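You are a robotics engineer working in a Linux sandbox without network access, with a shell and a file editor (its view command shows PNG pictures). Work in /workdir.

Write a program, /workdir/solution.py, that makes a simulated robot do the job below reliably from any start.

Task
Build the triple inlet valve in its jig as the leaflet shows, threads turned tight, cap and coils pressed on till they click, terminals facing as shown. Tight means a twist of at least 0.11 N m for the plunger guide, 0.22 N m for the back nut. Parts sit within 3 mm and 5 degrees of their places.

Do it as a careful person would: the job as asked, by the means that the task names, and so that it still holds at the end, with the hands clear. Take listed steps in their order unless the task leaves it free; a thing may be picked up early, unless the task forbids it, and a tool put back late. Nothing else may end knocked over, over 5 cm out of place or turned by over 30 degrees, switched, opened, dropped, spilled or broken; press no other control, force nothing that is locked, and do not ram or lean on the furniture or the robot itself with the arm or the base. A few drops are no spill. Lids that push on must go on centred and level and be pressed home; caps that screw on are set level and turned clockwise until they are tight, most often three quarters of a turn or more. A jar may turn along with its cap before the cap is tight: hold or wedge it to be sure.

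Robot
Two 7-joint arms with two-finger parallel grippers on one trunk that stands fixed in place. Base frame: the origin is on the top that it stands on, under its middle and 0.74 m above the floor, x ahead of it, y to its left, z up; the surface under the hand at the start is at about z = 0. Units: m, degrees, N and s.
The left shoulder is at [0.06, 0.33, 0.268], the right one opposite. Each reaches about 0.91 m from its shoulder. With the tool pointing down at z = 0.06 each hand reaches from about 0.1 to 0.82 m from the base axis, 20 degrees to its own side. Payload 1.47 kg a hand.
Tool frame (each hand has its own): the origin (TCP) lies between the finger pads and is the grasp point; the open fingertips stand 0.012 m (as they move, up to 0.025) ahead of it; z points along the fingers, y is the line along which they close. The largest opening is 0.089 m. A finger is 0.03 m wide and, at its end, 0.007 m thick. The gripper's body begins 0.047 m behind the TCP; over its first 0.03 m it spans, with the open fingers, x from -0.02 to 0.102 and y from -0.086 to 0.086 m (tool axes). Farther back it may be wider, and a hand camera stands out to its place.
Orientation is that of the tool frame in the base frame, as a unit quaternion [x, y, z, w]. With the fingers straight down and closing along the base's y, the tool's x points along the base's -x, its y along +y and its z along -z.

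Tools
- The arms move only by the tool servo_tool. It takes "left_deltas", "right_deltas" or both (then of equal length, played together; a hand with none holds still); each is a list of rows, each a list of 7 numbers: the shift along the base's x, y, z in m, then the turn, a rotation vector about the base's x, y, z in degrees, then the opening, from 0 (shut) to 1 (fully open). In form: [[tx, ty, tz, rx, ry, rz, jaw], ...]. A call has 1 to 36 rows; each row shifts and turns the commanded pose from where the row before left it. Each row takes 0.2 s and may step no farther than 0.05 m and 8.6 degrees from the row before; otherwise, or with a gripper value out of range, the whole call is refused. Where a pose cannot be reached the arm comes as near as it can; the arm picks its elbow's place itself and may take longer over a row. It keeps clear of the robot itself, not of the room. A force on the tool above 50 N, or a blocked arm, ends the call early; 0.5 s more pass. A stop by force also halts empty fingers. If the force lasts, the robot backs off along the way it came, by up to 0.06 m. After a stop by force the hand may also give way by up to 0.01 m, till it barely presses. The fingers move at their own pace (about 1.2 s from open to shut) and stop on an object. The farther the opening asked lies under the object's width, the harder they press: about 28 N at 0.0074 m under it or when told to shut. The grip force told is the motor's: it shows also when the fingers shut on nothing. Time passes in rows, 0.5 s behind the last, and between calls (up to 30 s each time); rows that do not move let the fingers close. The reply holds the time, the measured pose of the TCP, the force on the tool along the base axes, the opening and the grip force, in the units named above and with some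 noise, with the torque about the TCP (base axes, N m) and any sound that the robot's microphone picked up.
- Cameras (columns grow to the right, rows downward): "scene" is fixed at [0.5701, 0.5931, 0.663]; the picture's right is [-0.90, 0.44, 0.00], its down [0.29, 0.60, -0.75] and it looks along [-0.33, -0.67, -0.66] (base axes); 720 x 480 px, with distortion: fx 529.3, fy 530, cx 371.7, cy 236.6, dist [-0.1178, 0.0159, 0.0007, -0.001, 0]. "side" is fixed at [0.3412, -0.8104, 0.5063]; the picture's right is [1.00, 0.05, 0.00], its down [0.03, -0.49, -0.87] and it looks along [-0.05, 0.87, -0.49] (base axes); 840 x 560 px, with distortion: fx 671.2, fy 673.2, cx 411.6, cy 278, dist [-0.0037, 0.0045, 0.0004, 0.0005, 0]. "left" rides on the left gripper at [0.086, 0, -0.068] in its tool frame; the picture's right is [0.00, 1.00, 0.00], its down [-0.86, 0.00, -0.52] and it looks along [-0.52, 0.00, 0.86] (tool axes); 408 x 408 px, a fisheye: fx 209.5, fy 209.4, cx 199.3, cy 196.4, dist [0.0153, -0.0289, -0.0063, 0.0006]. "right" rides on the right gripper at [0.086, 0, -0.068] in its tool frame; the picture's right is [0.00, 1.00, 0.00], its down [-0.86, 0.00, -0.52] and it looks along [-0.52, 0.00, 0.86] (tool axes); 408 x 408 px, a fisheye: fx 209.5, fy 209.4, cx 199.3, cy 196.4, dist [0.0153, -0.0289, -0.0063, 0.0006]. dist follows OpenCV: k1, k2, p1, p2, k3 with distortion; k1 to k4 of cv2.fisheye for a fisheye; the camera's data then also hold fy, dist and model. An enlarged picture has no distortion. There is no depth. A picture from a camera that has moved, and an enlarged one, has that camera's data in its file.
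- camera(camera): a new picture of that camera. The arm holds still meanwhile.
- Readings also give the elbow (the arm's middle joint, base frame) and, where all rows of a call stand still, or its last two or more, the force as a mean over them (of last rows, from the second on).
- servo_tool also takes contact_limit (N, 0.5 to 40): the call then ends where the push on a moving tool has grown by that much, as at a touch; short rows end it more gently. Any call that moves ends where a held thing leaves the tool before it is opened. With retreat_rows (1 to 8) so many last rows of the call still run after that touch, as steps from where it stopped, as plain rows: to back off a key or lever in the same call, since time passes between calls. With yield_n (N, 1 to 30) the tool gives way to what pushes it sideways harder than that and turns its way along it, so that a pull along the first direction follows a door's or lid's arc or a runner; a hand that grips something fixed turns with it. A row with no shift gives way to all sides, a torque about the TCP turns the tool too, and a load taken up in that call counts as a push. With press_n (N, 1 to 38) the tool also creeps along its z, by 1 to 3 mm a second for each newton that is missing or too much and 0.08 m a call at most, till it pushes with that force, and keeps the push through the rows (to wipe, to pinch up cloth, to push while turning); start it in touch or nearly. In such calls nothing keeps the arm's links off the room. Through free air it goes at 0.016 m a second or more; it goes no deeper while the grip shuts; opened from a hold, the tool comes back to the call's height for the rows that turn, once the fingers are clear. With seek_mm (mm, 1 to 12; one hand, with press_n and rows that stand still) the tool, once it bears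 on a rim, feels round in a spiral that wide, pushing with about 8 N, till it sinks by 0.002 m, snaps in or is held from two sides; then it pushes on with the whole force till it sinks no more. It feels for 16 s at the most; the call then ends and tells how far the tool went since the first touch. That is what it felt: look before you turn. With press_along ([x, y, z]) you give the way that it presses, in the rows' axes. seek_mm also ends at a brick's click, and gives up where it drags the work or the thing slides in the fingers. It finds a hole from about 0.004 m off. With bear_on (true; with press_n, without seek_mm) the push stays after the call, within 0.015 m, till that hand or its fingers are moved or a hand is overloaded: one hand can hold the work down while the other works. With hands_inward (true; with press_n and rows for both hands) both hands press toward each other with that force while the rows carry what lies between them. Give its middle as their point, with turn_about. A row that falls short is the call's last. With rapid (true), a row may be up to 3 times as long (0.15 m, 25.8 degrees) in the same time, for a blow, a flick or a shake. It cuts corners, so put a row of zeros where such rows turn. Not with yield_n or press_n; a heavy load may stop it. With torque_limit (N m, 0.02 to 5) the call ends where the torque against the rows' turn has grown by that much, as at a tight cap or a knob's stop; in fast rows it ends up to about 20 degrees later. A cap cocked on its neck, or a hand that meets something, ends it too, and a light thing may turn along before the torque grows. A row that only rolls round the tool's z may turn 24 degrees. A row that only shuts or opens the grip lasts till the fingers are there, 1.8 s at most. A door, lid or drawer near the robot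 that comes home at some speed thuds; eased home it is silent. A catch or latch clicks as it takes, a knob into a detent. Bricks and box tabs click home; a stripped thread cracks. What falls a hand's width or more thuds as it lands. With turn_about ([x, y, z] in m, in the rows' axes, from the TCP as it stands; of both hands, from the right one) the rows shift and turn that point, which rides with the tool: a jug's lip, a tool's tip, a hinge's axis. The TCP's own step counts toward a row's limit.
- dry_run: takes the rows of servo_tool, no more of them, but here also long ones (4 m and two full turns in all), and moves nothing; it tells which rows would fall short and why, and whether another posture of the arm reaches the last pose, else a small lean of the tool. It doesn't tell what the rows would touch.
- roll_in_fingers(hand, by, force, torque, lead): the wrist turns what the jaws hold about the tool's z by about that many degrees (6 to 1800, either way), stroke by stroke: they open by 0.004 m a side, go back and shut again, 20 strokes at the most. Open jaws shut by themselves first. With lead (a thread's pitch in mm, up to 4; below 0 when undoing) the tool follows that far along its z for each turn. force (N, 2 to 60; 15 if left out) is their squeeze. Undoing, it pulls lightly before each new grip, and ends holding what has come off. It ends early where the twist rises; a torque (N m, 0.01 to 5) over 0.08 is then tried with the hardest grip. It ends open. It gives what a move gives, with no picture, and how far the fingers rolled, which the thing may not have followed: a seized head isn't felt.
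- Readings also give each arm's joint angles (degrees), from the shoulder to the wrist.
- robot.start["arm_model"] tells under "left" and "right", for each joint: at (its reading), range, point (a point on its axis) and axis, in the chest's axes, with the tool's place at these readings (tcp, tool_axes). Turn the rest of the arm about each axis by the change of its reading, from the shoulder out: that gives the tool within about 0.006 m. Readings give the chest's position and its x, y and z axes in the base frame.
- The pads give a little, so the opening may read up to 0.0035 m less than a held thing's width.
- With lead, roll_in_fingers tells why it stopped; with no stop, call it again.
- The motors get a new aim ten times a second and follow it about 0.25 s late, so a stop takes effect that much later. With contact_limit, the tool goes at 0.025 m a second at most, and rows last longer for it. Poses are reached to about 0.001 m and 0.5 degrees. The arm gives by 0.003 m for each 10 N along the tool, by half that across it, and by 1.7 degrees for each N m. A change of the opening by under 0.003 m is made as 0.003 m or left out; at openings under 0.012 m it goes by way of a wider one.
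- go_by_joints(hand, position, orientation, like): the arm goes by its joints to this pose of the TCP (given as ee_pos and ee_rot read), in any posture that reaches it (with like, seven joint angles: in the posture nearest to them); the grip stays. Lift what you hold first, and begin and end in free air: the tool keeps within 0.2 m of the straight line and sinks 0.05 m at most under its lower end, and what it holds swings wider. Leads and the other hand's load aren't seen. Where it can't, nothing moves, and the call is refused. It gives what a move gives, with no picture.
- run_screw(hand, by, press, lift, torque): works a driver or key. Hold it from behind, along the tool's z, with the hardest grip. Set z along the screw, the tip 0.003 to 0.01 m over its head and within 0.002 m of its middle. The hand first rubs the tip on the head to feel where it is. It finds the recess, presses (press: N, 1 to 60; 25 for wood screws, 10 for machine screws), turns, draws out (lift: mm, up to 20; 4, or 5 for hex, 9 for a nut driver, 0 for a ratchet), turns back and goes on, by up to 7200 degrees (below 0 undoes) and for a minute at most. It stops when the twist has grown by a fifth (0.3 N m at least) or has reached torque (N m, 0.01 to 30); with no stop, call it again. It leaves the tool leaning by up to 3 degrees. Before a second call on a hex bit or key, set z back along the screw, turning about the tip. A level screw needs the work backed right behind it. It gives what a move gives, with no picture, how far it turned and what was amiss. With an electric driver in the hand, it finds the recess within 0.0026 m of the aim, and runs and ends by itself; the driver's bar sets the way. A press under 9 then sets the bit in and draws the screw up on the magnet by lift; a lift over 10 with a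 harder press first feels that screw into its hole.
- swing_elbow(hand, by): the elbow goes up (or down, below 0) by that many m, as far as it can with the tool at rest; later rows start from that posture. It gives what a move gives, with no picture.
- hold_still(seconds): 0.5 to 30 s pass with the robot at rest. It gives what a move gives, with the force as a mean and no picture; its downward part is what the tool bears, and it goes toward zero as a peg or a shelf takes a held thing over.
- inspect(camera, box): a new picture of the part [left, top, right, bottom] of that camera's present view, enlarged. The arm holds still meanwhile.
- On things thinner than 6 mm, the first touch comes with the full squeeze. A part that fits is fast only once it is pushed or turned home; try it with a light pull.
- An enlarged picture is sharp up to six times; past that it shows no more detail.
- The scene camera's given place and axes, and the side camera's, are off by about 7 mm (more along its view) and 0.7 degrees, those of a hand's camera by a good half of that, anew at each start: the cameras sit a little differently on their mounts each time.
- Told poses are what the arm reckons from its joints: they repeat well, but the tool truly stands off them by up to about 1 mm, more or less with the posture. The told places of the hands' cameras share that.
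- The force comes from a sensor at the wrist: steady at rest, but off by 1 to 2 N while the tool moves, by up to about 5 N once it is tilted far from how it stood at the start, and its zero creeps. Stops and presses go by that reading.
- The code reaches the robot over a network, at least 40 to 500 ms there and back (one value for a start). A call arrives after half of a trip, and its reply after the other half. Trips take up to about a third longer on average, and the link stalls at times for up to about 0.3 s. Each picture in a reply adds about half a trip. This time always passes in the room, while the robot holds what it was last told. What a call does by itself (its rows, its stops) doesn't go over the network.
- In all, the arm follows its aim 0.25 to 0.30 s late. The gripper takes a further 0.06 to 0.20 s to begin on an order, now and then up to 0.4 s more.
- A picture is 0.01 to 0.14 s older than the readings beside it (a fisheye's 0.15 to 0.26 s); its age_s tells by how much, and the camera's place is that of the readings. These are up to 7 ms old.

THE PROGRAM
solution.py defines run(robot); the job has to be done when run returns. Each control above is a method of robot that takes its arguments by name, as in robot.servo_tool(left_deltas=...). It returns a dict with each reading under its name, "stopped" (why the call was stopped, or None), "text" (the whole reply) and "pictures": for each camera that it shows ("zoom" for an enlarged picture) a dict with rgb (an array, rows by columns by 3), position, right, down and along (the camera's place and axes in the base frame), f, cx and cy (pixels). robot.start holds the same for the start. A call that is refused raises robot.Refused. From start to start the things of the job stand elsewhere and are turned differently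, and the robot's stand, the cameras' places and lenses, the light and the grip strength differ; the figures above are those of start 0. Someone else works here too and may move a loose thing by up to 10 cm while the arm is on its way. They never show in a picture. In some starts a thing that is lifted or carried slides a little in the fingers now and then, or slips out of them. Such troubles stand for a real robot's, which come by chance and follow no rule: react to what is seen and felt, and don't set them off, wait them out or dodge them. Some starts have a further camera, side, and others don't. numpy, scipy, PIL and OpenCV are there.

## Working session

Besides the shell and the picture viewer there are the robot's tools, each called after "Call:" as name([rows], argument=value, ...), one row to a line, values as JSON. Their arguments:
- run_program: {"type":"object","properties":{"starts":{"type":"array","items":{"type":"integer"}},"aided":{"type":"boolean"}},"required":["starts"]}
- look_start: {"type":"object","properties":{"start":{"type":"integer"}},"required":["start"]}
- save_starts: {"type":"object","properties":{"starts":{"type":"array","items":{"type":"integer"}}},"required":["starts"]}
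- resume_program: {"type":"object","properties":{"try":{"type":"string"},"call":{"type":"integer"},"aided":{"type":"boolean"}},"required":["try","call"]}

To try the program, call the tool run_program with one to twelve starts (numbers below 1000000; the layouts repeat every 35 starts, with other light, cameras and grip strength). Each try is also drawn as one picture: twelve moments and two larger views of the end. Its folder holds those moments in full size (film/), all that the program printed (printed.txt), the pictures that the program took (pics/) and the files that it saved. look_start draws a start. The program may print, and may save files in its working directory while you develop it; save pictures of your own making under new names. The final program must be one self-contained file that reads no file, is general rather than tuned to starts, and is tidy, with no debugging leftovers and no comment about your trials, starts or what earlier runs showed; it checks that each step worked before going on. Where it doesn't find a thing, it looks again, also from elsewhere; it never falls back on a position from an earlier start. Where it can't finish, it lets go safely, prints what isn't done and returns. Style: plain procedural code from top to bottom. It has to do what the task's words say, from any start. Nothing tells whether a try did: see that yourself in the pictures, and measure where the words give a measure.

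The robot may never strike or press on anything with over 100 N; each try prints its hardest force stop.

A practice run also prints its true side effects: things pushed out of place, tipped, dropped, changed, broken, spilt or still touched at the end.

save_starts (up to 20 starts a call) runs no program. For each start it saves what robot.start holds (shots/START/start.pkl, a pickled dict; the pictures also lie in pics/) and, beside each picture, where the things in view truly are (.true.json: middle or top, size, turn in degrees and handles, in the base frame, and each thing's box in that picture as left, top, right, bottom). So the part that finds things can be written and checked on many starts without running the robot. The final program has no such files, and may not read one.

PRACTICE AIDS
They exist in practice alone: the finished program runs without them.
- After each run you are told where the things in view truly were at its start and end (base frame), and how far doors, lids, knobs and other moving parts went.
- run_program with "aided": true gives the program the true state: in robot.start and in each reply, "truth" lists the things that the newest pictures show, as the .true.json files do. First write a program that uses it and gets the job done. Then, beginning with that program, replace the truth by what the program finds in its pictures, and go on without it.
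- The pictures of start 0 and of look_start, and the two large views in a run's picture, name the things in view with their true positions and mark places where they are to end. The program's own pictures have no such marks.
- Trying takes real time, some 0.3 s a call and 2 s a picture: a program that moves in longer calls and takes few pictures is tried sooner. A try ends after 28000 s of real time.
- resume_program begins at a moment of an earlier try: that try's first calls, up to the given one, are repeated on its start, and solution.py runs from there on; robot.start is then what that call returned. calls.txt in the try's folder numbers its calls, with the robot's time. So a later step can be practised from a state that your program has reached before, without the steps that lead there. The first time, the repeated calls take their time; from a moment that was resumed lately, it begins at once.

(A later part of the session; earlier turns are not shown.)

View /workdir/dev/a.png

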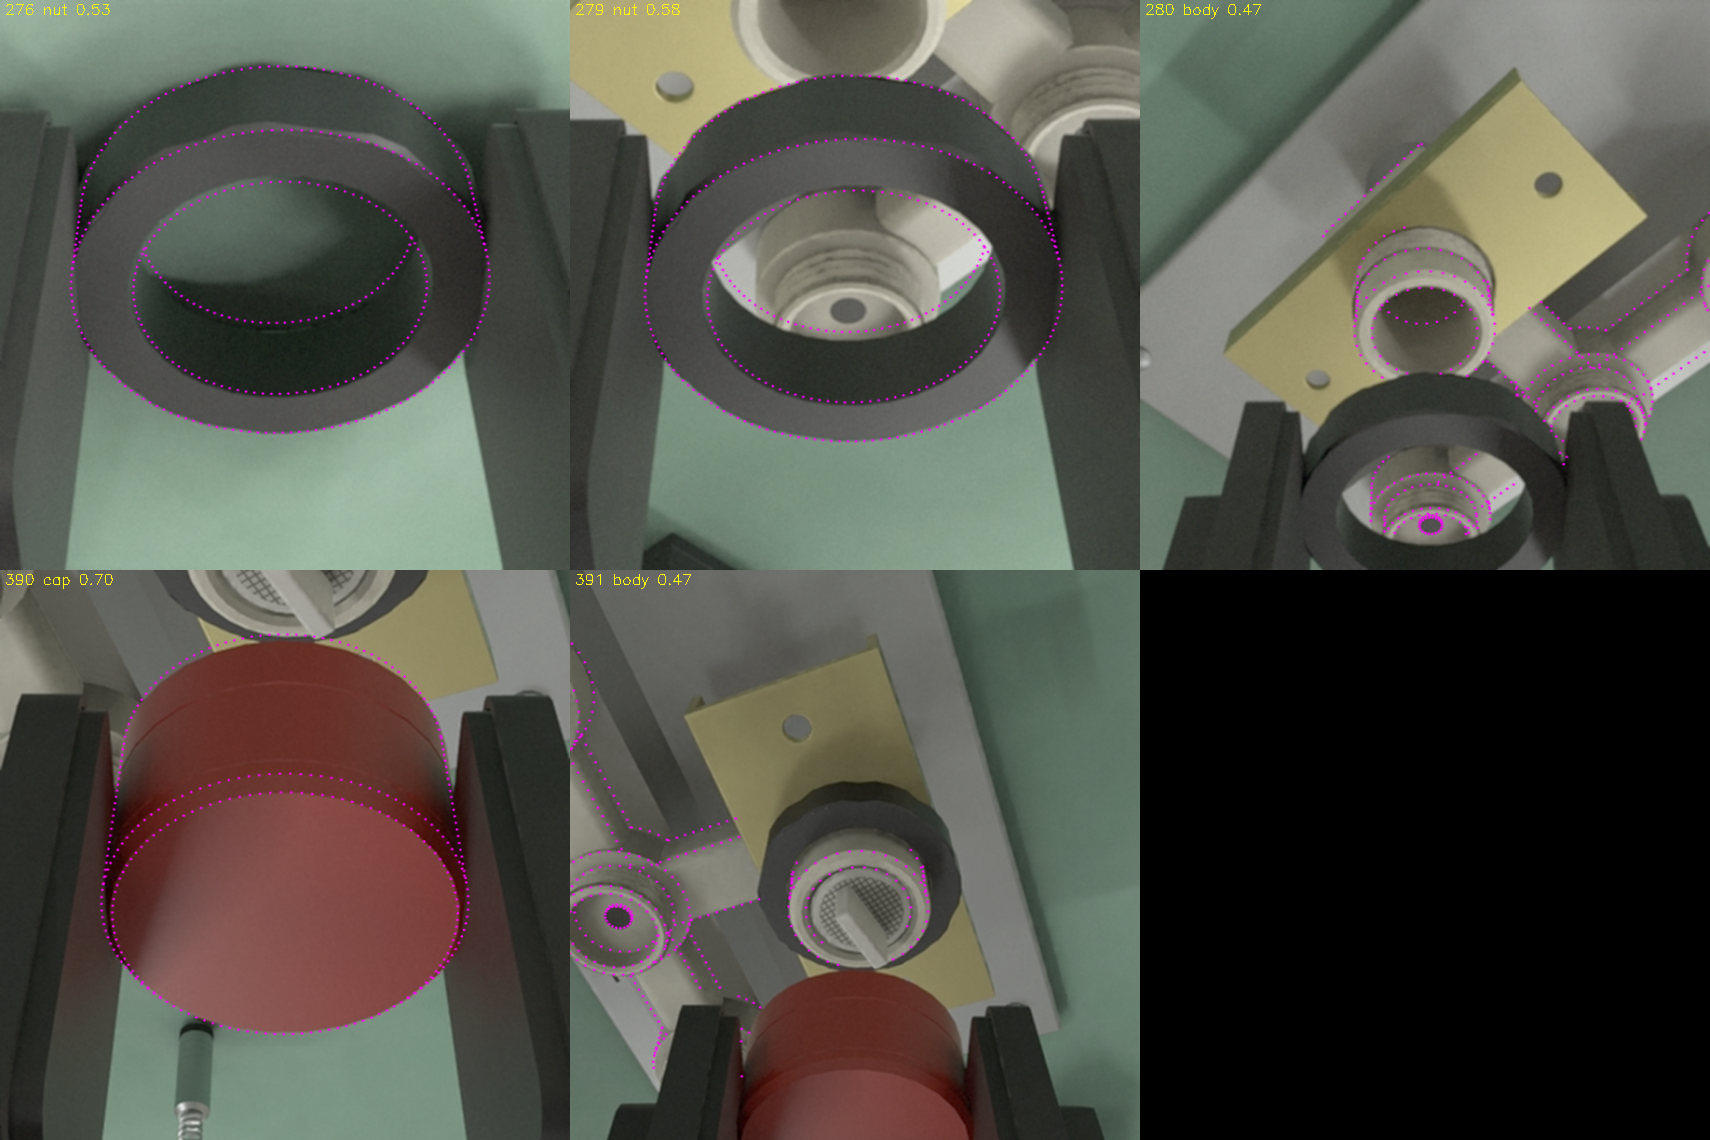

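```bash
cd /workdir; ls; ls src dev runs; wc -l src/*
```

```text
dev
pics
runs
shots
solution.py
src
start0
dev:
a.png
b.png
base.py
build.sh
cal0.py
cal1.py
cal_left0.npy
cal_right0.npy
e1.py
e2.py
e3.py
e4.py
e5.py
e6.py
fits.py
harness.py
lib.py
mk.py
mos.py
polar.py
prof.py
rect.py
refine.py
sheet.py
t1.py
t2.py
t3.py
t4.py
t5.py
test_find.py
topview.py
truth.py
util.py

runs:
003_start2
004_start0
005_start0
006_start0
007_start0
008_start0
009_start12
009_start27
009_start3
009_start8
010_start12
010_start27
010_start3
010_start8
011_start0
012_start0
013_start0
013_start12
013_start17
013_start27
013_start33
013_start9
014_start0
015_start0

src:
a_head.py
b_shapes.py
c_vision.py
d_search.py
e_map.py
f_arm.py
g_survey.py
h_grip.py
i_handle.py
j_mount.py
z_run.py
   52 src/a_head.py
  139 src/b_shapes.py
  194 src/c_vision.py
  186 src/d_search.py
  131 src/e_map.py
  170 src/f_arm.py
   79 src/g_survey.py
   95 src/h_grip.py
  131 src/i_handle.py
   77 src/j_mount.py
   28 src/z_run.py
 1282 total
```

```bash
cd /workdir; cat src/a_head.py src/b_shapes.py src/c_vision.py
```

```text
"""Builds the triple inlet valve in its jig, with the two hand cameras as the only eyes.

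Lengths are in mm and angles in degrees; a pose is a 4 x 4 matrix in the base frame.
"""
import itertools

import cv2
import numpy as np
from scipy import ndimage
from scipy.optimize import least_squares
from scipy.spatial.transform import Rotation


# ---------------------------------------------------------------- poses

def pose(at=(0, 0, 0), rotation=np.eye(3)):
    T = np.eye(4)
    T[:3, :3], T[:3, 3] = rotation, at
    return T


def turn(x=0.0, y=0.0, z=0.0):
    return Rotation.from_rotvec([x, y, z], degrees=True).as_matrix()


def turn_of(rotation):
    return Rotation.from_matrix(rotation[:3, :3]).as_rotvec(degrees=True)


def apply(T, points):
    return np.asarray(points, float) @ T[:3, :3].T + T[:3, 3]


def shifted(T, by):
    return pose(T[:3, 3] + by, T[:3, :3])


def yaw_of(T):
    return np.degrees(np.arctan2(T[1, 0], T[0, 0]))


def wrap(angle):
    return (angle + 180) % 360 - 180


def unit(v):
    return v / (np.linalg.norm(v, axis=-1, keepdims=True) + 1e-9)


inverse, norm = np.linalg.inv, np.linalg.norm
UP = np.array([0.0, 0.0, 1.0])


# ---------------------------------------------------------------- shapes of the things

AIR, DARK, GREY, LIGHT, RED, GREEN, BLUE, BRASS, METAL, PAPER = range(10)


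def lathe(colour, outline, x=0.0, y=0.0):
    """A turned solid: its closed outline as (height, radius), running up the outside."""
    return dict(colour=colour, outline=np.array(outline, float), axis=np.array([x, y, 0.0]))


def rod(colour, z0, z1, r, x=0.0, y=0.0):
    return lathe(colour, [(z0, 0), (z0, r), (z1, r), (z1, 0)], x, y)


def block(colour, xs, ys, zs):
    return dict(colour=colour, low=np.array([xs[0], ys[0], zs[0]], float),
                high=np.array([xs[1], ys[1], zs[1]], float))


CUPS = (-50.0, 0.0, 50.0)
INLET = 55.0
CUP_OUTLINE = [(0, 0), (0, 5), (1, 6), (22, 6), (22, 14.2), (23, 15.1), (34, 15.1), (34, 11.6), (41.9, 11.5),
               (41.8, 9.5), (36.2, 9.5), (36.2, 0)]
NECK_OUTLINE = [(44, 9.4), (44, 12.8), (52.9, 12.5), (61.5, 12.6), (61.7, 9.45)]
SHAPES = {
    'jig': [block(GREY, (-39.7, 84.6), (-99.6, 99.6), (0, 5.7)), block(GREY, (-14.1, 14.1), (-68, 68), (6, 30)),
            rod(GREY, 6, 30, 12, INLET), rod(AIR, 6, 29.2, 4.4, INLET), rod(AIR, 29.2, 30, 5.2, INLET)]
           + [rod(AIR, 7, 30, 6.3, 0, y) for y in CUPS],
    'stand': [block(DARK, (-18, 18), (-60, 60), (0, 12))] + [rod(AIR, 2, 12, 4.5, 0, y) for y in (-40, 0, 40)],
    'body': [lathe(LIGHT, CUP_OUTLINE, 0, y) for y in CUPS] + [rod(DARK, 35.7, 36.5, 2.85, 0, y) for y in CUPS]
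            + [block(LIGHT, (-6.9, 6.9), (-50, 50), (23.3, 33)), block(LIGHT, (0, INLET), (-7.9, 7.9), (23.3, 33)),
               block(LIGHT, (INLET - 14.9, INLET + 14.9), (-14.9, 14.9), (22.5, 44)), rod(LIGHT, 0, 22.5, 4, INLET),
               lathe(LIGHT, NECK_OUTLINE, INLET)],
    'bracket': [block(BRASS, (-17.95, 17.95), (-39.95, 39.95), (7, 9)), block(BRASS, (-18, -16.1), (-40, 40), (0, 7)),
                block(BRASS, (16.1, 18), (-40, 40), (0, 7)), rod(AIR, 7, 9, 13.6),
                rod(AIR, 7, 9, 2.5, 0, -31), rod(AIR, 7, 9, 2.5, 0, 31)],
    'nut': [lathe(DARK, [(0, 13), (0, 18.5), (8.8, 18.5), (8.8, 13)])],
    'limiter': [lathe(GREEN, [(0, 0), (0, 8), (1, 9), (10, 9), (11, 8), (11, 0)]),
                rod(DARK, 10.5, 11.1, 4.5), rod(DARK, 0, 0.5, 4.5)],
    'filter': [lathe(LIGHT, [(0, 0), (0, 7.4), (2, 9), (14, 9), (14, 0)]),
               block(LIGHT, (-6.4, 6.4), (-1.5, 1.5), (14, 23))],
    'cap': [lathe(RED, [(0, 13), (0, 15.2), (18, 15.2), (19, 14.2), (19, 0), (17, 0), (17, 13)])],
    'diaphragm': [lathe(DARK, [(0, 0), (0, 8.2), (1.2, 9.05), (4.3, 9.05), (5.2, 8), (5.2, 0)]),
                  lathe(LIGHT, [(5.2, 0), (5.2, 6.5), (13, 6.5), (12.8, 4.3), (6.8, 4.3), (6.8, 0)])],
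    'plunger': [lathe(METAL, [(0, 0), (0, 3), (1, 4), (21, 4), (22, 2.9), (22, 0)]), rod(DARK, 1, 3.1, 4),
                rod(METAL, 22, 29.6, 2.5)],
    'guide': [lathe(GREY, [(0, 13.1), (0, 15.3), (16.3, 15.4), (18, 14.5), (18, 6.45), (45.8, 6.5), (47, 5.2),
                           (47, 0), (44, 0), (44, 4.5), (16, 4.5), (16, 6.8), (9, 6.8), (9, 12.5), (0.8, 12.4)])],
    'coil': [block(BLUE, (-14.8, 14.8), (-13.7, 13.7), (2, 24.5)), block(METAL, (-12, 12), (-15.4, 15.4), (0, 26)),
             block(BLUE, (-19.4, -14.8), (-8.7, 8.7), (10, 22.9)), block(BRASS, (-27.5, -19.4), (-4.4, -3.6), (13.6, 20)),
             block(BRASS, (-27.5, -19.4), (3.6, 4.4), (13.6, 20)), rod(AIR, 0, 26, 7.05)],
    'column': [rod(LIGHT, 0, 11, 64), rod(LIGHT, 0, 320, 48), block(LIGHT, (-110, 0), (-16, 16), (0, 70))],
    'mast': [rod(GREY, 0, 48, 51), block(DARK, (-35, 35), (-36, 36), (0, 88)),
             block(DARK, (-130, 73), (-28, 28), (88, 107))]
            + [block(DARK, (-45 - 20 * k, 15 - 20 * k), (-19, 19), (107 + 77 * k, 184 + 77 * k)) for k in range(5)],
    'finger': [block(DARK, (-15.5, 15.5), (0.4, 7), (-41, 0)), block(DARK, (-9, 9), (7, 13.5), (-55, -8)),
               block(DARK, (-15.5, 15.5), (3, 24), (-60, -38)), block(DARK, (-14, 14), (12, 50), (-80, -52))],
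}


def edges_of_lathe(solid, step):
    """Rows of (point, normal of one face, normal of the other, is it a crease)."""
    outline, rows = solid['outline'], []
    sides = np.roll(outline, -1, 0) - outline
    faces = unit(np.c_[-sides[:, 1], sides[:, 0] * (-1 if solid['colour'] == AIR else 1)])

    def swept(zr, angles):
        return np.c_[zr[1] * np.cos(angles), zr[1] * np.sin(angles), np.full(len(angles), zr[0])]

    for k, corner in enumerate(outline):
        if corner[1] > 0:
            a = np.linspace(0, 2 * np.pi, max(20, int(6.3 * corner[1] / step)), endpoint=False)
            rows.append(np.c_[swept(corner, a) + solid['axis'], swept(faces[k - 1], a), swept(faces[k], a),
                              np.ones(len(a))])
        if corner[1] > 0 and faces[k, 1] > 0.9 and sides[k, 0] > 1.5:
            a, count = np.radians(np.arange(0, 360, 6.0)), int(sides[k, 0] / step) + 1
            for t in (np.arange(count) + 0.5) / count:
                rows.append(np.c_[swept(corner + t * sides[k], a) + solid['axis'], swept(faces[k], a - np.pi / 60),
                                  swept(faces[k], a + np.pi / 60), np.zeros(len(a))])
    return np.vstack(rows)


def edges_of_block(solid, step):
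    ends, rows = (solid['low'], solid['high']), []
    for along, b, c in ((0, 1, 2), (1, 2, 0), (2, 0, 1)):
        count = int((ends[1][along] - ends[0][along]) / step) + 1
        for i, j in ((0, 0), (0, 1), (1, 0), (1, 1)):
            row = np.zeros((count, 10))
            row[:, along] = np.interp(np.arange(count) + 0.5, [0, count], [ends[0][along], ends[1][along]])
            row[:, b], row[:, c], row[:, 3 + b], row[:, 6 + c], row[:, 9] = ends[i][b], ends[j][c], 2 * i - 1, 2 * j - 1, 1
            rows.append(row)
    return np.vstack(rows)


def make_model(solids):
    """Edge points for fitting, a voxel grid of colours for casting rays, and surface points for clearances."""
    def edges(step):
        return np.vstack([(edges_of_lathe if 'outline' in s else edges_of_block)(s, step) for s in solids])

    rough = edges(3.0)[:, :3]
    low, high = rough.min(0), rough.max(0)
    cell = max(0.3, norm(high - low) / 250)
    rows = edges(max(0.8, norm(high - low) / 80))
    x, y, z = np.ix_(*[np.arange(a - 1.5 * cell, b + 2 * cell, cell) for a, b in zip(low, high)])
    grid = np.zeros((x.size, y.size, z.size), np.uint8)
    for s in solids:
        if 'outline' in s:
            section, zoom = np.zeros((800, 800), bool), 790 / s['outline'].max()
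            cv2.fillPoly(section.view(np.uint8), [np.int32(s['outline'][:, ::-1] * zoom)], 1)
            r = np.hypot(x - s['axis'][0], y - s['axis'][1])
            inside = (z >= 0) & section[np.int32(np.clip(z * zoom, 0, 799)), np.int32(np.minimum(r * zoom, 799))]
        else:
            inside = ((x >= s['low'][0]) & (x <= s['high'][0]) & (y >= s['low'][1]) & (y <= s['high'][1])
                      & (z >= s['low'][2]) & (z <= s['high'][2]))
        grid[inside] = s['colour']
    middle, stride = (low + high) / 2, max(1, int(0.9 / cell))
    filled = grid[::stride, ::stride, ::stride] > 0
    skin = np.argwhere(filled & ~ndimage.binary_erosion(filled)) * stride * cell + low - 1.5 * cell
    return dict(points=rows[:, :3], n1=rows[:, 3:6], n2=rows[:, 6:9], crease=rows[:, 9] > 0, grid=grid, cell=cell,
                corner=low - 2 * cell, middle=middle, radius=norm(rows[:, :3] - middle, axis=1).max(),
                rough=rough[::max(1, len(rough) // 600)], skin=skin)


MODELS = {kind: make_model(solids) for kind, solids in SHAPES.items()}


def colour_at(model, points):
    index = np.clip((points - model['corner']) / model['cell'], 0, np.array(model['grid'].shape) - 1).astype(int)
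    return model['grid'][index[..., 0], index[..., 1], index[..., 2]]


def cast(model, starts, directions):
    """The colour that each ray meets first; all in the model's own frame."""
    middle = ((model['middle'] - starts) * directions).sum(-1)
    t = np.maximum(middle - model['radius'], 0)[:, None] + np.arange(0, 2 * model['radius'], 2.5 * model['cell'])
    met = colour_at(model, starts[..., None, :] + t[..., None] * directions[:, None])
    return met[np.arange(len(met)), (met > 0).argmax(1)]


# ---------------------------------------------------------------- finding a shape in pictures

MAT_HUE = np.array([-0.25, -0.16])


def project(pic, points):
    q = apply(inverse(pic['eye']), points)
    return q[..., :2] / np.maximum(q[..., 2:], 1.0) * pic['f'] + pic['centre']


def rays(pic, pixels):
    q = (np.asarray(pixels, float) - pic['centre']) / pic['f']
    return unit(np.concatenate([q, np.ones(q.shape[:-1] + (1,))], -1) @ pic['eye'][:3, :3].T)


def on_level(pic, pixels, height):
    d, eye = rays(pic, pixels), pic['eye'][:3, 3]
    return eye + d * (height - eye[2]) / np.minimum(d[..., 2:], -1e-3)


def in_frame(pic, pixels, margin=2):
    return ((pixels >= margin) & (pixels <= np.array(pic['rgb'].shape[1::-1]) - 1 - margin)).all(-1)


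def mm_per_pixel(pic, point):
    return max(apply(inverse(pic['eye']), point)[2], 1.0) / pic['f']


def colour_maps(rgb):
    """How well each pixel suits each colour, judged against the mat; the map of AIR is the mat itself."""
    smooth = cv2.GaussianBlur(rgb.astype(np.float32), (0, 0), 0.8) + 4
    hue = np.log(smooth[..., [0, 2]] / smooth[..., 1:2])
    mat_hue, mat_level = MAT_HUE, 105.0
    for reach in (0.12, 0.08):
        near = norm(hue - mat_hue, axis=-1) < reach
        if near.mean() > 0.05:
            mat_hue, mat_level = np.median(hue[near], 0), np.median(smooth[..., 1][near])
    a, b = np.moveaxis(hue - mat_hue, -1, 0)
    level = smooth[..., 1] / mat_level

    def over(value, start, full):
        return np.clip((value - start) / (full - start), 0, 1)

    mat = over(np.hypot(a, b), 0.15, 0.08) * over(level, 0.25, 0.4)
    plain = (1 - mat) * over(np.hypot(a - 0.25, b - 0.12), 0.35, 0.22)
    maps = {AIR: mat, DARK: (1 - 0.4 * mat) * over(level, 0.85, 0.55) * over(np.hypot(a - 0.2, b - 0.1), 0.5, 0.3),
            GREY: plain * over(level, 0.3, 0.5), LIGHT: plain * over(level, 0.45, 0.8),
            RED: over(a, 0.6, 0.9), GREEN: over(a + b, -0.25, -0.5) * over(a, -0.1, -0.25),
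            BLUE: over(b, 0.35, 0.6) * over(a, 0.3, 0.1), BRASS: over(a - b, 0.25, 0.45) * over(a, 0.9, 0.6) * over(b, 0.05, -0.1),
            METAL: over(norm(np.log(smooth / (cv2.medianBlur(rgb, 41) + 4.0)), axis=-1), 0.08, 0.3),
            PAPER: plain * over(level, 1.0, 1.2)}
    return np.array([maps[c] for c in range(len(maps))], np.float32)


def edge_maps(rgb):
    """How clear an edge each pixel shows, for each of eight directions of its normal."""
    smooth = cv2.GaussianBlur(np.log(rgb.astype(np.float32) + 25), (0, 0), 0.7)
    gx, gy = cv2.Sobel(smooth, cv2.CV_32F, 1, 0) / 8, cv2.Sobel(smooth, cv2.CV_32F, 0, 1) / 8
    xx, yy, xy = (gx * gx).sum(-1), (gy * gy).sum(-1), (gx * gy).sum(-1)
    strength, angle = np.tanh(np.sqrt(xx + yy) / 0.08), 0.5 * np.arctan2(2 * xy, xx - yy)
    return np.array([strength * np.cos(angle - k * np.pi / 8) ** 8 for k in range(8)], np.float32)


def reduced(pic, factor):
    """A smaller copy of the picture with its edge and colour maps."""
    size = max(16, int(pic['rgb'].shape[1] * min(factor, 1)))
    factor = size / pic['rgb'].shape[1]
    rgb = cv2.resize(pic['rgb'], None, fx=factor, fy=factor, interpolation=cv2.INTER_AREA)
    return dict(eye=pic['eye'], f=pic['f'] * factor, centre=(pic['centre'] + 0.5) * factor - 0.5, rgb=rgb,
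                maps=np.pad(np.concatenate([edge_maps(rgb), colour_maps(rgb)]), ((0, 0), (1, 1), (1, 1))))


def unblocked(points, eye, blockers):
    free = np.ones(len(points), bool)
    for model, T in blockers:
        back = inverse(T)
        starts, goal = apply(back, points), apply(back, eye)
        way = unit(goal - starts)
        near = norm(np.cross(model['middle'] - starts, way), axis=1) < model['radius']
        free[near] &= cast(model, starts[near] + way[near], way[near]) == AIR
    return free


def seen_edges(model, T, pic, blockers=(), most=2000):
    """The model's edge points that the picture can show: in the model's frame, as pixels, and their normals."""
    eye = apply(inverse(T), pic['eye'][:3, 3])
    way = unit(eye - model['points'])
    front1, front2 = (way * model['n1']).sum(1) > 0, (way * model['n2']).sum(1) > 0
    k = np.flatnonzero((front1 != front2) | (model['crease'] & front1))
    k = k[np.linspace(0, len(k) - 1, min(len(k), most)).astype(int)]
    outward = unit(model['n1'][k] * front1[k, None] + model['n2'][k] * front2[k, None])
    outside = model['points'][k] + (outward + 1.5 * way[k]) * model['cell']
    k = k[cast(model, outside, way[k]) == AIR]
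    k = k[unblocked(apply(T, model['points'][k]), pic['eye'][:3, 3], blockers)]
    pixels = project(pic, apply(T, model['points'][k]))
    along = unit(project(pic, apply(T, model['points'][k] + 0.1 * unit(np.cross(model['n1'][k], model['n2'][k])))) - pixels)
    return model['points'][k], pixels, along[:, ::-1] * [-1, 1]


def seen_colours(model, T, pic, blockers=()):
    """Pixels on and just around the model, and the colour that each should show."""
    box = project(pic, apply(T, model['rough']))
    low, high = box.min(0), box.max(0)
    step = np.sqrt((high - low).prod() / 300)
    pixels = np.stack(np.meshgrid(*[np.arange(a - 1.5 * step, b + 2 * step, step) for a, b in zip(low, high)]), -1)
    way = rays(pic, pixels.reshape(-1, 2))
    eye = pic['eye'][:3, 3]
    colours = cast(model, apply(inverse(T), eye), way @ T[:3, :3]).reshape(pixels.shape[:2])
    keep = ndimage.binary_dilation(colours > 0, iterations=2).ravel()
    depth = np.where(colours.ravel() > 0, norm(apply(T, model['middle']) - eye), (eye[2] + 3) / np.maximum(-way[:, 2], 0.1))
    keep &= unblocked(eye + way * depth[:, None], eye, blockers)
    return pixels.reshape(-1, 2)[keep], colours.ravel()[keep]


def colour_weights(colours):
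    """Small patches of a colour count for more than their area."""
    weights = np.bincount(colours, minlength=1)[colours] ** -0.5
    return weights / (weights.sum() + 1e-9)


def slide(model, T, small, reach, blockers=()):
    """Slides the posed model over a reduced picture; gives the best score and the pose that has it."""
    _, pixels, normals = seen_edges(model, T, small, blockers, 300)
    patches, colours = seen_colours(model, T, small, blockers)
    channels = np.r_[np.round(np.arctan2(normals[:, 1], normals[:, 0]) * 8 / np.pi).astype(int) % 8, 8 + colours]
    weights = np.r_[np.full(len(pixels), 0.5 / max(len(pixels), 1)), 0.5 * colour_weights(colours)].astype(np.float32)
    middle = apply(T, model['middle'])
    span = int(np.ceil(reach / mm_per_pixel(small, middle)))
    shifts = np.arange(-span, span + 1, 2 if span > 6 else 1)
    u, v = np.round(np.r_[pixels, patches].T).astype(int)[..., None] + shifts + 1
    maps = small['maps']
    scores = np.tensordot(weights, maps[channels[:, None, None], np.clip(v, 0, maps.shape[1] - 1)[:, :, None],
                                        np.clip(u, 0, maps.shape[2] - 1)[:, None, :]], 1)
    dv, du = np.unravel_index(scores.argmax(), scores.shape)
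    return scores.max(), shifted(T, on_level(small, project(small, middle) + shifts[[du, dv]], middle[2]) - middle)


def edges_across(pic, pixels, normals, reach):
    """Along each normal: the offsets, in pixels, of the edges within reach and how clear they are."""
    if 'smooth' not in pic:
        pic['smooth'] = cv2.GaussianBlur(pic['rgb'].astype(np.float32), (0, 0), 0.9)
    offsets = np.arange(-np.ceil(reach) - 2, np.ceil(reach) + 3)
    line = pixels[:, None] + offsets[:, None] * normals[:, None]
    profile = sum(cv2.remap(pic['smooth'], np.float32(line + side * normals[:, None, ::-1] * [-1, 1]), None,
                            cv2.INTER_LINEAR, borderMode=cv2.BORDER_REPLICATE) for side in (-1.5, 0, 1.5)) / 3
    slope = norm(profile[:, 2:] - profile[:, :-2], axis=-1) / 2
    before, here, after = slope[:, :-2], slope[:, 1:-1], slope[:, 2:]
    peak = (here > before) & (here >= after)
    exact = offsets[2:-2] + peak * 0.5 * (before - after) / np.minimum(before - 2 * here + after, -1e-6)
    contrast = np.maximum(here - 0.6, 0) / (profile[:, 2:-2].mean(-1) + 25)
    return exact, peak * np.tanh(contrast / 0.05)


def fit(model, T, pics, slack, blockers=None, axes=np.eye(3), start=1.5):
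    """Draws the model's edges onto the pictures' edges. slack is how far the pose may be off along and
    about the axes (0 holds it fast). Gives the pose, the share of edges found, and the matched points."""
    slack = np.array(slack, float)
    free, moved = slack > 0, np.zeros(6)
    for blur in (start, start / 2.5, 0.0):
        middle, views = apply(T, model['middle']), []
        for k, pic in enumerate(pics):
            points, pixels, normals = seen_edges(model, T, pic, blockers[k] if blockers else ())
            inside = in_frame(pic, pixels, 4)
            if inside.sum() >= 10:
                scale = mm_per_pixel(pic, middle)
                sigma = max(blur / scale, 0.2 / scale, 0.8)
                points, pixels, normals = points[inside], pixels[inside], normals[inside]
                views.append((pic, points, pixels, normals, sigma, *edges_across(pic, pixels, normals, 3 * sigma + 1)))
        if not views:
            return T, 0.0, []
        for _ in range(6):
            H, g, found, matches = np.zeros((6, 6)), np.zeros(6), [], []
            middle = apply(T, model['middle'])
            for pic, points, pixels, normals, sigma, offsets, clear in views:
                here = apply(T, points)
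                now = project(pic, here)
                gaps = offsets - ((now - pixels) * normals).sum(1)[:, None]
                votes = clear * np.exp(-0.5 * (gaps / sigma) ** 2)
                total = votes.sum(1)
                gap, weight = (votes * gaps).sum(1) / (total + 1e-9), total / (total + 0.3)
                pull = np.stack([((project(pic, here + 0.01 * e) - now) * normals).sum(1) * 100 for e in axes.T], 1)
                J = np.c_[pull, np.radians(np.cross((here - middle) @ axes, pull))]
                H += J.T @ (J * weight[:, None]) / sigma ** 2
                g += J.T @ (gap * weight) / sigma ** 2
                found.append(np.minimum(total, 1))
                matches.append((points, now + gap[:, None] * normals, normals, weight))
            prior, step = 10 / slack[free] ** 2, np.zeros(6)
            step[free] = np.linalg.solve(H[np.ix_(free, free)] + np.diag(prior), g[free] - prior * moved[free])
            moved += step
            spin = turn(*axes @ step[3:])
            T = pose(middle + axes @ step[:3] - spin @ middle, spin) @ T
    return T, np.concatenate(found).mean(), matches
```

```bash
cd /workdir; cat src/d_search.py src/e_map.py
```

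```text
# ---------------------------------------------------------------- searching the bench

MAP_CORNER, MAP_SIZE, CELL = np.array([-300.0, -900.0]), (1200, 1800), 2
GROUND = np.stack(np.meshgrid(*[a + np.arange(0, n, CELL) for a, n in zip(MAP_CORNER, MAP_SIZE)], [0], indexing='ij'), -1)[:, :, 0]
SIDE, BACK, LEANING = (1, 0, 0), (0, 0, -1), (0.96, 0, -0.28)
# count: how many the job has; patch: the colour that gives it away, its radius and its height; spin: the yaw after
# which it looks the same (0 if round); rests and odd: its own directions that point up as it lies, or after a fall.
LOOKS = {
    'jig': dict(count=1, patch=(GREY, 60, 6), spin=360, rests=[UP], odd=[]),
    'body': dict(count=1, patch=(LIGHT, 40, 33), spin=360, rests=[UP], odd=[]),
    'stand': dict(count=1, patch=(DARK, 30, 12), spin=180, rests=[UP], odd=[]),
    'bracket': dict(count=1, patch=(BRASS, 28, 9), spin=180, rests=[UP], odd=[BACK, SIDE]),
    'coil': dict(count=3, patch=(BLUE, 16, 16), spin=360, rests=[UP], odd=[BACK, (-1, 0, 0), (0, 1, 0), (0, -1, 0)]),
    'cap': dict(count=1, patch=(RED, 15, 15), spin=0, rests=[UP], odd=[BACK, SIDE]),
    'limiter': dict(count=1, patch=(GREEN, 9, 10), spin=0, rests=[UP], odd=[SIDE]),
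    'nut': dict(count=1, patch=(DARK, 20, 7), spin=0, rests=[UP], odd=[SIDE]),
    'guide': dict(count=3, patch=(GREY, 15, 15), spin=0, rests=[UP, SIDE, LEANING], odd=[]),
    'filter': dict(count=1, patch=(LIGHT, 9, 12), spin=180, rests=[UP], odd=[SIDE, (0, 1, 0), (0.7, 0.7, 0), (0.7, -0.7, 0)]),
    'diaphragm': dict(count=3, patch=(METAL, 10, 6), spin=0, rests=[UP], odd=[BACK, SIDE, LEANING]),
    'plunger': dict(count=3, patch=(METAL, 5, 6), spin=0, rests=[UP, SIDE], odd=[]),
}
SMALL_PARTS = [kind for kind in LOOKS if kind not in ('jig', 'body', 'stand')]
LIKELY, SURE = 0.56, 0.66
THINGS = []  # all that is known to be on the bench: kind, pose, score and whether it is loose


def middle_of(thing):
    return apply(thing['pose'], MODELS[thing['kind']]['middle'])


def all_of(kind, loose=None):
    return [t for t in THINGS if t['kind'] == kind and loose in (None, t['loose'])]


def forget(thing):
    THINGS[:] = [t for t in THINGS if t is not thing]


def map_cells(points):
    cells = np.clip(points[..., :2] - MAP_CORNER, 0, np.array(MAP_SIZE) - 1).astype(int)
    return cells[..., 0], cells[..., 1]


def heights_of(things):
    heights = np.zeros(MAP_SIZE, np.float32)
    for thing in things:
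        skin = apply(thing['pose'], MODELS[thing['kind']]['skin'])
        np.maximum.at(heights, map_cells(skin), np.float32(skin[:, 2]))
    return heights


def disc(radius):
    return cv2.getStructuringElement(cv2.MORPH_ELLIPSE, (2 * radius + 1, 2 * radius + 1))


def floor_at(point):
    """The height of what a loose thing stands on there: the mat or the jig's plate."""
    for jig in all_of('jig'):
        plate, local = SHAPES['jig'][0], apply(inverse(jig['pose']), point)
        if (local[:2] > plate['low'][:2]).all() and (local[:2] < plate['high'][:2]).all():
            return plate['high'][2]
    return 0.0


def resting(kind, rotation, over):
    """The pose of a thing so turned, with its middle over a point and its lowest point on the floor there."""
    lowest = (MODELS[kind]['rough'] @ rotation[2]).min()
    return pose(np.r_[over[:2] - (rotation @ MODELS[kind]['middle'])[:2], floor_at(over) * (kind != 'jig') - lowest], rotation)


def rest_turns(kind, up):
    step = np.clip(np.round(300 / MODELS[kind]['radius']), 5, 15)
    tipped = Rotation.align_vectors([UP], [up])[0].as_matrix()
    return [turn(z=yaw) @ tipped for yaw in np.arange(0, (LOOKS[kind]['spin'] or 1) if abs(up[2]) == 1 else 360, step)]


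def small_for(kind, pic, point):
    """The picture at the scale that suits a search for this kind of thing."""
    level = round(2 * np.log2(min(1.0, mm_per_pixel(pic, point) * 26 / MODELS[kind]['radius'])))
    if level not in pic:
        pic[level] = reduced(pic, 2 ** (level / 2))
    return dict(pic[level], eye=pic['eye'])


def finger_blockers(pic):
    return [(MODELS['finger'], pic['tool'] @ pose((0, side * pic['width'] / 2, tip_ahead(pic['width'])), turn(z=90 - 90 * side)))
            for side in (1, -1)]


def blockers_in(pic, but=None):
    """What may hide a thing in this picture: the hand's own fingers and the other things."""
    return finger_blockers(pic) + [(MODELS[t['kind']], t['pose']) for t in THINGS if t['score'] > LIKELY + 0.04 and t is not but]


def locate(kind, pic, guesses, reach, but=None, slack=(3, 3, 0.5, 0, 0, 8), axes=np.eye(3)):
    """Looks for a thing within reach of any of the guessed poses; gives a score from 0 to 1 and its pose."""
    model, best, hidden = MODELS[kind], (0.0, guesses[0]), blockers_in(pic, but)
    small = small_for(kind, pic, apply(guesses[0], model['middle']))
    if not LOOKS[kind]['spin'] and abs(guesses[0][2, 2]) > 0.9:
        slack = (*slack[:5], 0)
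    tries = [slide(model, T, small, reach, hidden if len(guesses) < 3 else ()) for T in guesses]
    for rough, T in sorted(tries, key=lambda s: -s[0])[:2]:
        if rough > 0.25:
            T, share, _ = fit(model, T, [pic], slack, [hidden], axes, start=max(1.0, model['radius'] / 15))
            best = max(best, (0.75 * slide(model, T, small, 0, hidden)[0] + 0.25 * share, T), key=lambda s: s[0])
    return best


def search(kind, pics, near, reach, odd=False, but=None):
    """The best of all the ways in which a thing of this kind may lie near a point: found in the first picture
    and borne out by the others. A mostly hidden finding counts for less."""
    found, points = [], MODELS[kind]['rough'][::8]
    for ups, doubt in ((LOOKS[kind]['rests'], 0.0), (LOOKS[kind]['odd'] if odd else [], 0.02)):
        for up in ups:
            finds = [locate(kind, pics[0], [resting(kind, R, near) for R in rest_turns(kind, up)], reach, but)]
            finds += [locate(kind, pic, [finds[0][1]], 4, but) for pic in pics[1:] if finds[0][0] > 0.45]
            T = pose(np.mean([T[:3, 3] for _, T in finds], 0), finds[0][1][:3, :3])
            seen = np.mean([unblocked(apply(T, points), pic['eye'][:3, 3], blockers_in(pic, but)).mean() for pic in pics])
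            found.append((np.mean([score for score, _ in finds]) * min(1, 0.55 + 0.75 * seen) - doubt, T))
    return max(found, key=lambda s: s[0])


def from_above(pic, colour, level, explained=np.zeros((0, 3))):
    """A picture's map of one colour laid onto the ground's grid as if it lay at this level, and what it covers."""
    if 'colours' not in pic:
        pic['colours'] = np.uint8(255 * colour_maps(pic['rgb']))
    pixels, covers = project(pic, explained), np.full_like(pic['colours'][colour], 255)
    covers[tuple(pixels[in_frame(pic, pixels)].astype(int).T[::-1])] = 0
    covers = cv2.erode(covers, disc(5))
    lens = np.array([[pic['f'], 0, pic['centre'][0]], [0, pic['f'], pic['centre'][1]], [0, 0, 1]])
    grid = np.array([[0, CELL, MAP_CORNER[0]], [CELL, 0, MAP_CORNER[1]], [0, 0, level], [0, 0, 1]])
    laid = cv2.warpPerspective(np.dstack([pic['colours'][colour] & covers, covers]), lens @ inverse(pic['eye'])[:3] @ grid,
                               GROUND.shape[1::-1], flags=cv2.INTER_LINEAR | cv2.WARP_INVERSE_MAP)
    return np.moveaxis(laid, -1, 0) / np.float32(255)


def leads(kind, pics):
    """Unexplained places where the pictures agree on a patch of this kind's colour and size, the likeliest first."""
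    colour, radius, level = LOOKS[kind]['patch']
    explained = np.vstack([apply(t['pose'], MODELS['jig']['points'] if (kind, t['kind']) == ('plunger', 'jig')
                                 else MODELS[t['kind']]['skin'][::3]) for t in THINGS if t['score'] > LIKELY + 0.04])
    total, views = sum(from_above(pic, colour, level, explained) for pic in pics)

    def around(spread):
        return cv2.GaussianBlur(total, (0, 0), spread / CELL) / (cv2.GaussianBlur(views, (0, 0), spread / CELL) + 0.5)

    contrast = (around(0.6 * radius) - around(2 * radius + 8)) * MAP['bench']
    peaks = (contrast == ndimage.maximum_filter(contrast, radius + 5)) & (contrast > 0.03)
    return GROUND[peaks][np.argsort(-contrast[peaks])] + level * UP


def views_of(kind, at, pics):
    """The pictures that show a place best: whole, unhidden and from some 25 degrees off the vertical."""
    ring = at + MODELS[kind]['radius'] * 0.7 * np.array([(0, 0, 0), (1, 0, 0), (-1, 0, 0), (0, 1, 0), (0, -1, 0)])
    rated = [(in_frame(pic, project(pic, ring)).mean() + unblocked(ring + 3 * UP, pic['eye'][:3, 3], blockers_in(pic)).mean()
              - abs(unit(pic['eye'][:3, 3] - at)[2] - 0.9), pic) for pic in pics if in_frame(pic, project(pic, at), 8)]
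    rated.sort(key=lambda r: -r[0])
    return [pic for rating, pic in rated[:3] if rating > max(1.3, rated[0][0] - 0.3)]


def add_finding(kind, score, T):
    """Keeps the better one where two findings claim the same place."""
    new = dict(kind=kind, score=score, pose=T, loose=kind not in ('jig', 'stand'))
    rivals = [t for t in THINGS if (t['loose'] and new['loose'] or t['kind'] == kind)
              and norm((middle_of(t) - middle_of(new))[:2]) < 0.8 * min(MODELS[k]['radius'] for k in (kind, t['kind']))]
    if score > LIKELY and all(t['score'] < score and t['loose'] == new['loose'] for t in rivals):
        for rival in rivals:
            forget(rival)
        THINGS.append(new)


def find_things(pics, kinds, odd=False):
    """Adds what the pictures show of these kinds, up to the number that the job has."""
    for kind in kinds:
        count, radius = LOOKS[kind]['count'], MODELS[kind]['radius']
        usable = [pic for pic in pics if pic['wide'] == (radius > 50)]
        for at in leads(kind, usable)[:7 + 7 * count]:
            if sum(t['score'] > SURE for t in all_of(kind)) >= count:
                break
            views = views_of(kind, at, usable)
            if views and all(norm((middle_of(t) - at)[:2]) > 0.8 * radius for t in all_of(kind)):
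                add_finding(kind, *search(kind, views, at, min(0.8 * radius, 30), odd))
        for extra in sorted(all_of(kind), key=lambda t: -t['score'])[count:]:
            forget(extra)

# ---------------------------------------------------------------- room for the hand

SHOULDER = dict(left=np.array([60.0, 330.0]), right=np.array([60.0, -330.0]))
TRAVEL_HEIGHT = 330.0
MAP = {}


def note_ground(pics):
    """Notes where these pictures show bare mat and where paper, and takes the mat's outline for the bench's."""
    for pic in pics:
        mat, seen = from_above(pic, AIR, 0)
        MAP['bare'] = MAP.get('bare', False) | (mat > 0.5)
        if pic['tool'] is not None:
            MAP['views'] = MAP.get('views', 0.01) + seen
            MAP['bright'] = MAP.get('bright', 0) + from_above(pic, PAPER, 0)[0]
    labels = ndimage.label(cv2.erode(cv2.morphologyEx(np.uint8(MAP['bare']), cv2.MORPH_CLOSE, disc(2)), disc(12)))[0]
    inside = np.argwhere((labels > 0) & (np.bincount(labels.ravel())[labels] > 1500))
    corners = np.vstack([inside, np.transpose(map_cells(MAP['robot'])) // CELL])[:, ::-1]
    MAP['bench'] = cv2.fillConvexPoly(np.zeros(labels.shape, np.uint8), cv2.convexHull(np.int32(corners)), 1) > 0


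def map_clutter():
    """Gives a height to all ground that is neither bare mat nor a known thing: bins, the leaflet, the walls."""
    heights = np.zeros(GROUND.shape[:2], np.float32)
    for jig in all_of('jig'):
        known = MAP['known'] = MAP.get('known', False) | (cv2.dilate(heights_of(THINGS), disc(8))[::CELL, ::CELL] > 0)
        near_robot = (GROUND[..., 0] < 60) & (abs(GROUND[..., 1]) < 450)
        taken = cv2.morphologyEx(np.uint8(~(MAP['bare'] | known | near_robot)), cv2.MORPH_OPEN, disc(2))
        depth = ndimage.distance_transform_edt(cv2.morphologyEx(taken, cv2.MORPH_CLOSE, disc(3))) * CELL
        labels, count = ndimage.label(depth > 0)
        heights = np.clip(3.5 * ndimage.maximum(depth, labels, np.arange(count + 1)), 35, 160)[labels]
        solid = np.float32(depth > 0)
        paper = (cv2.blur(solid * np.float32(MAP['bright'] / MAP['views']), (81, 81)) > 0.25 * cv2.blur(solid, (81, 81))) & (heights > 100)
        ahead = cv2.line(np.zeros((141, 141), np.float32), (70, 70), np.int32(70.5 - 70 * jig['pose'][1::-1, 0]), 1)
        slope = 2.4 * CELL * 70 * cv2.filter2D(solid * paper, -1, ahead / ahead.sum())
        heights = solid * np.minimum(np.maximum(heights * ~paper, 20 + slope), 290)
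    heights[~MAP['bench']] = 1000
    MAP['clutter'] = np.float32(np.kron(heights, np.ones((CELL, CELL))))
    map_room()


def map_room(but=None):
    """Height maps of all that stands about: a tight one for the fingers and a generous one for the rest."""
    heights = np.maximum(MAP['clutter'], heights_of([t for t in THINGS if t is not but]))
    MAP['tight'] = cv2.dilate(heights, disc(2))
    MAP['loose'] = cv2.dilate(MAP['tight'], disc(6))


def tip_ahead(width):
    """How far the fingertips stand ahead of the TCP; they swing back as they open."""
    return np.sqrt(55 ** 2 - (width / 2 - 9) ** 2) - 29.8


def box_points(xs, ys, zs, step):
    axes = [np.linspace(a, b, int(abs(b - a) / step) + 2) for a, b in (xs, ys, zs)]
    points = np.stack(np.meshgrid(*axes, indexing='ij'), -1)
    shell = np.ones(points.shape[:3], bool)
    shell[1:-1, 1:-1, 1:-1] = False
    return points[shell]


HAND_BODY = np.vstack([box_points(*box, 11) for box in (
    ((-26, 26), (-52, 52), (-70, -47)), ((-38, 38), (-52, 52), (-150, -70)), ((-58, -33), (-17, 17), (-118, -80)),
    ((72, 108), (-18, 18), (-97, -63)), ((37, 90), (-8, 8), (-125, -90)), ((-42, 42), (-42, 42), (-300, -150)))])


def hand_points(width, opening=None):
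    """Points of the fingers, as they close from an opening to a width, and of the rest of the hand."""
    inner, outer, tip = width / 2, (opening or width) / 2, tip_ahead(width)
    finger = np.vstack([box_points((-13.5, 13.5), (inner, outer + 7), (tip - 3, tip), 3),
                        box_points((-15.5, 15.5), (inner, outer + 7), (tip - 41, tip - 2.5), 3.5),
                        box_points((-9, 9), (outer + 7, outer + 13.5), (tip - 45, tip - 8), 4)])
    knuckle = np.vstack([box_points((-14, 14), (outer, outer + 20 + 12 * k), (tip - 53 - 11 * k, tip - 42 - 11 * k), 11)
                         for k in range(3)])
    return np.vstack([finger, finger * [1, -1, 1]]), np.vstack([knuckle, knuckle * [1, -1, 1], HAND_BODY])


def gap_under(T, points, chart):
    points = apply(T, points)
    return (points[:, 2] - MAP[chart][map_cells(points)]).min()


def has_room(T, shape):
    return gap_under(T, shape[0], 'tight') > 1.2 and gap_under(T, shape[1], 'loose') > 8


def down(heading, lean=0.0):
    """The tool's rotation with its camera towards heading; a positive lean raises the camera's side."""
    return turn(z=heading) @ turn(x=180) @ turn(y=lean)


def stance(hand, T):
    """A tool pose as the wrist's bearing and distance from the shoulder, the TCP's height, twist and lean."""
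    out = apply(T, (0, 0, -240))[:2] - SHOULDER[hand]
    bearing = np.degrees(np.arctan2(out[1], out[0]))
    twist = wrap(np.degrees(np.arctan2(T[1, 1], T[0, 1])) + 90 - bearing)
    return np.array([bearing, norm(out), T[2, 3], twist, np.degrees(np.arctan2(T[2, 0], -T[2, 2]))])


def from_stance(hand, values):
    bearing, distance, height, twist, lean = values
    R = down(bearing + twist, lean)
    return pose(np.r_[SHOULDER[hand] + distance * turn(z=bearing)[:2, 0] + 240 * R[:2, 2], height], R)


def comfortable(hand, T):
    bearing, distance, _, twist, _ = stance(hand, T)
    return abs(bearing) < 150 and 185 < distance < 740 and abs(twist) < 152


def route(hand, start, goal, points, wound=None):
    """Waypoints that swing round the shoulder, lifted to clear whatever lies below; None if walled in.
    wound is the twist that the wrist's own joint tells at the start."""
    a, b = stance(hand, start), stance(hand, goal)
    if wound is not None:
        a[3] = wound + wrap(a[3] - wound)
    length = max(np.radians(abs(b[0] - a[0])) * max(a[1], b[1]), norm(goal[:2, 3] - start[:2, 3]),
                 2.5 * abs(b[3] + b[0] - a[3] - a[0]), 3.5 * abs(b[4] - a[4]))
    if length < 4:
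        return [goal]
    count = int(length / 20) + 2
    way = [start] + [from_stance(hand, a + (b - a) * k / count) for k in range(1, count)] + [goal]
    heights = np.array([T[2, 3] + max(0.0, min(22, length) - gap_under(T, points, 'loose' if length > 12 else 'tight'))
                        for T in way])
    heights = ndimage.maximum_filter1d(heights, 3)
    heights = np.max([h - 20 * abs(np.arange(count + 1) - k) for k, h in enumerate(heights)], 0)
    if heights.max() > max(start[2, 3], goal[2, 3], TRAVEL_HEIGHT) + 1:
        return None
    return [shifted(T, UP * (h - T[2, 3])) for T, h in zip(way, heights)] + [goal]
```

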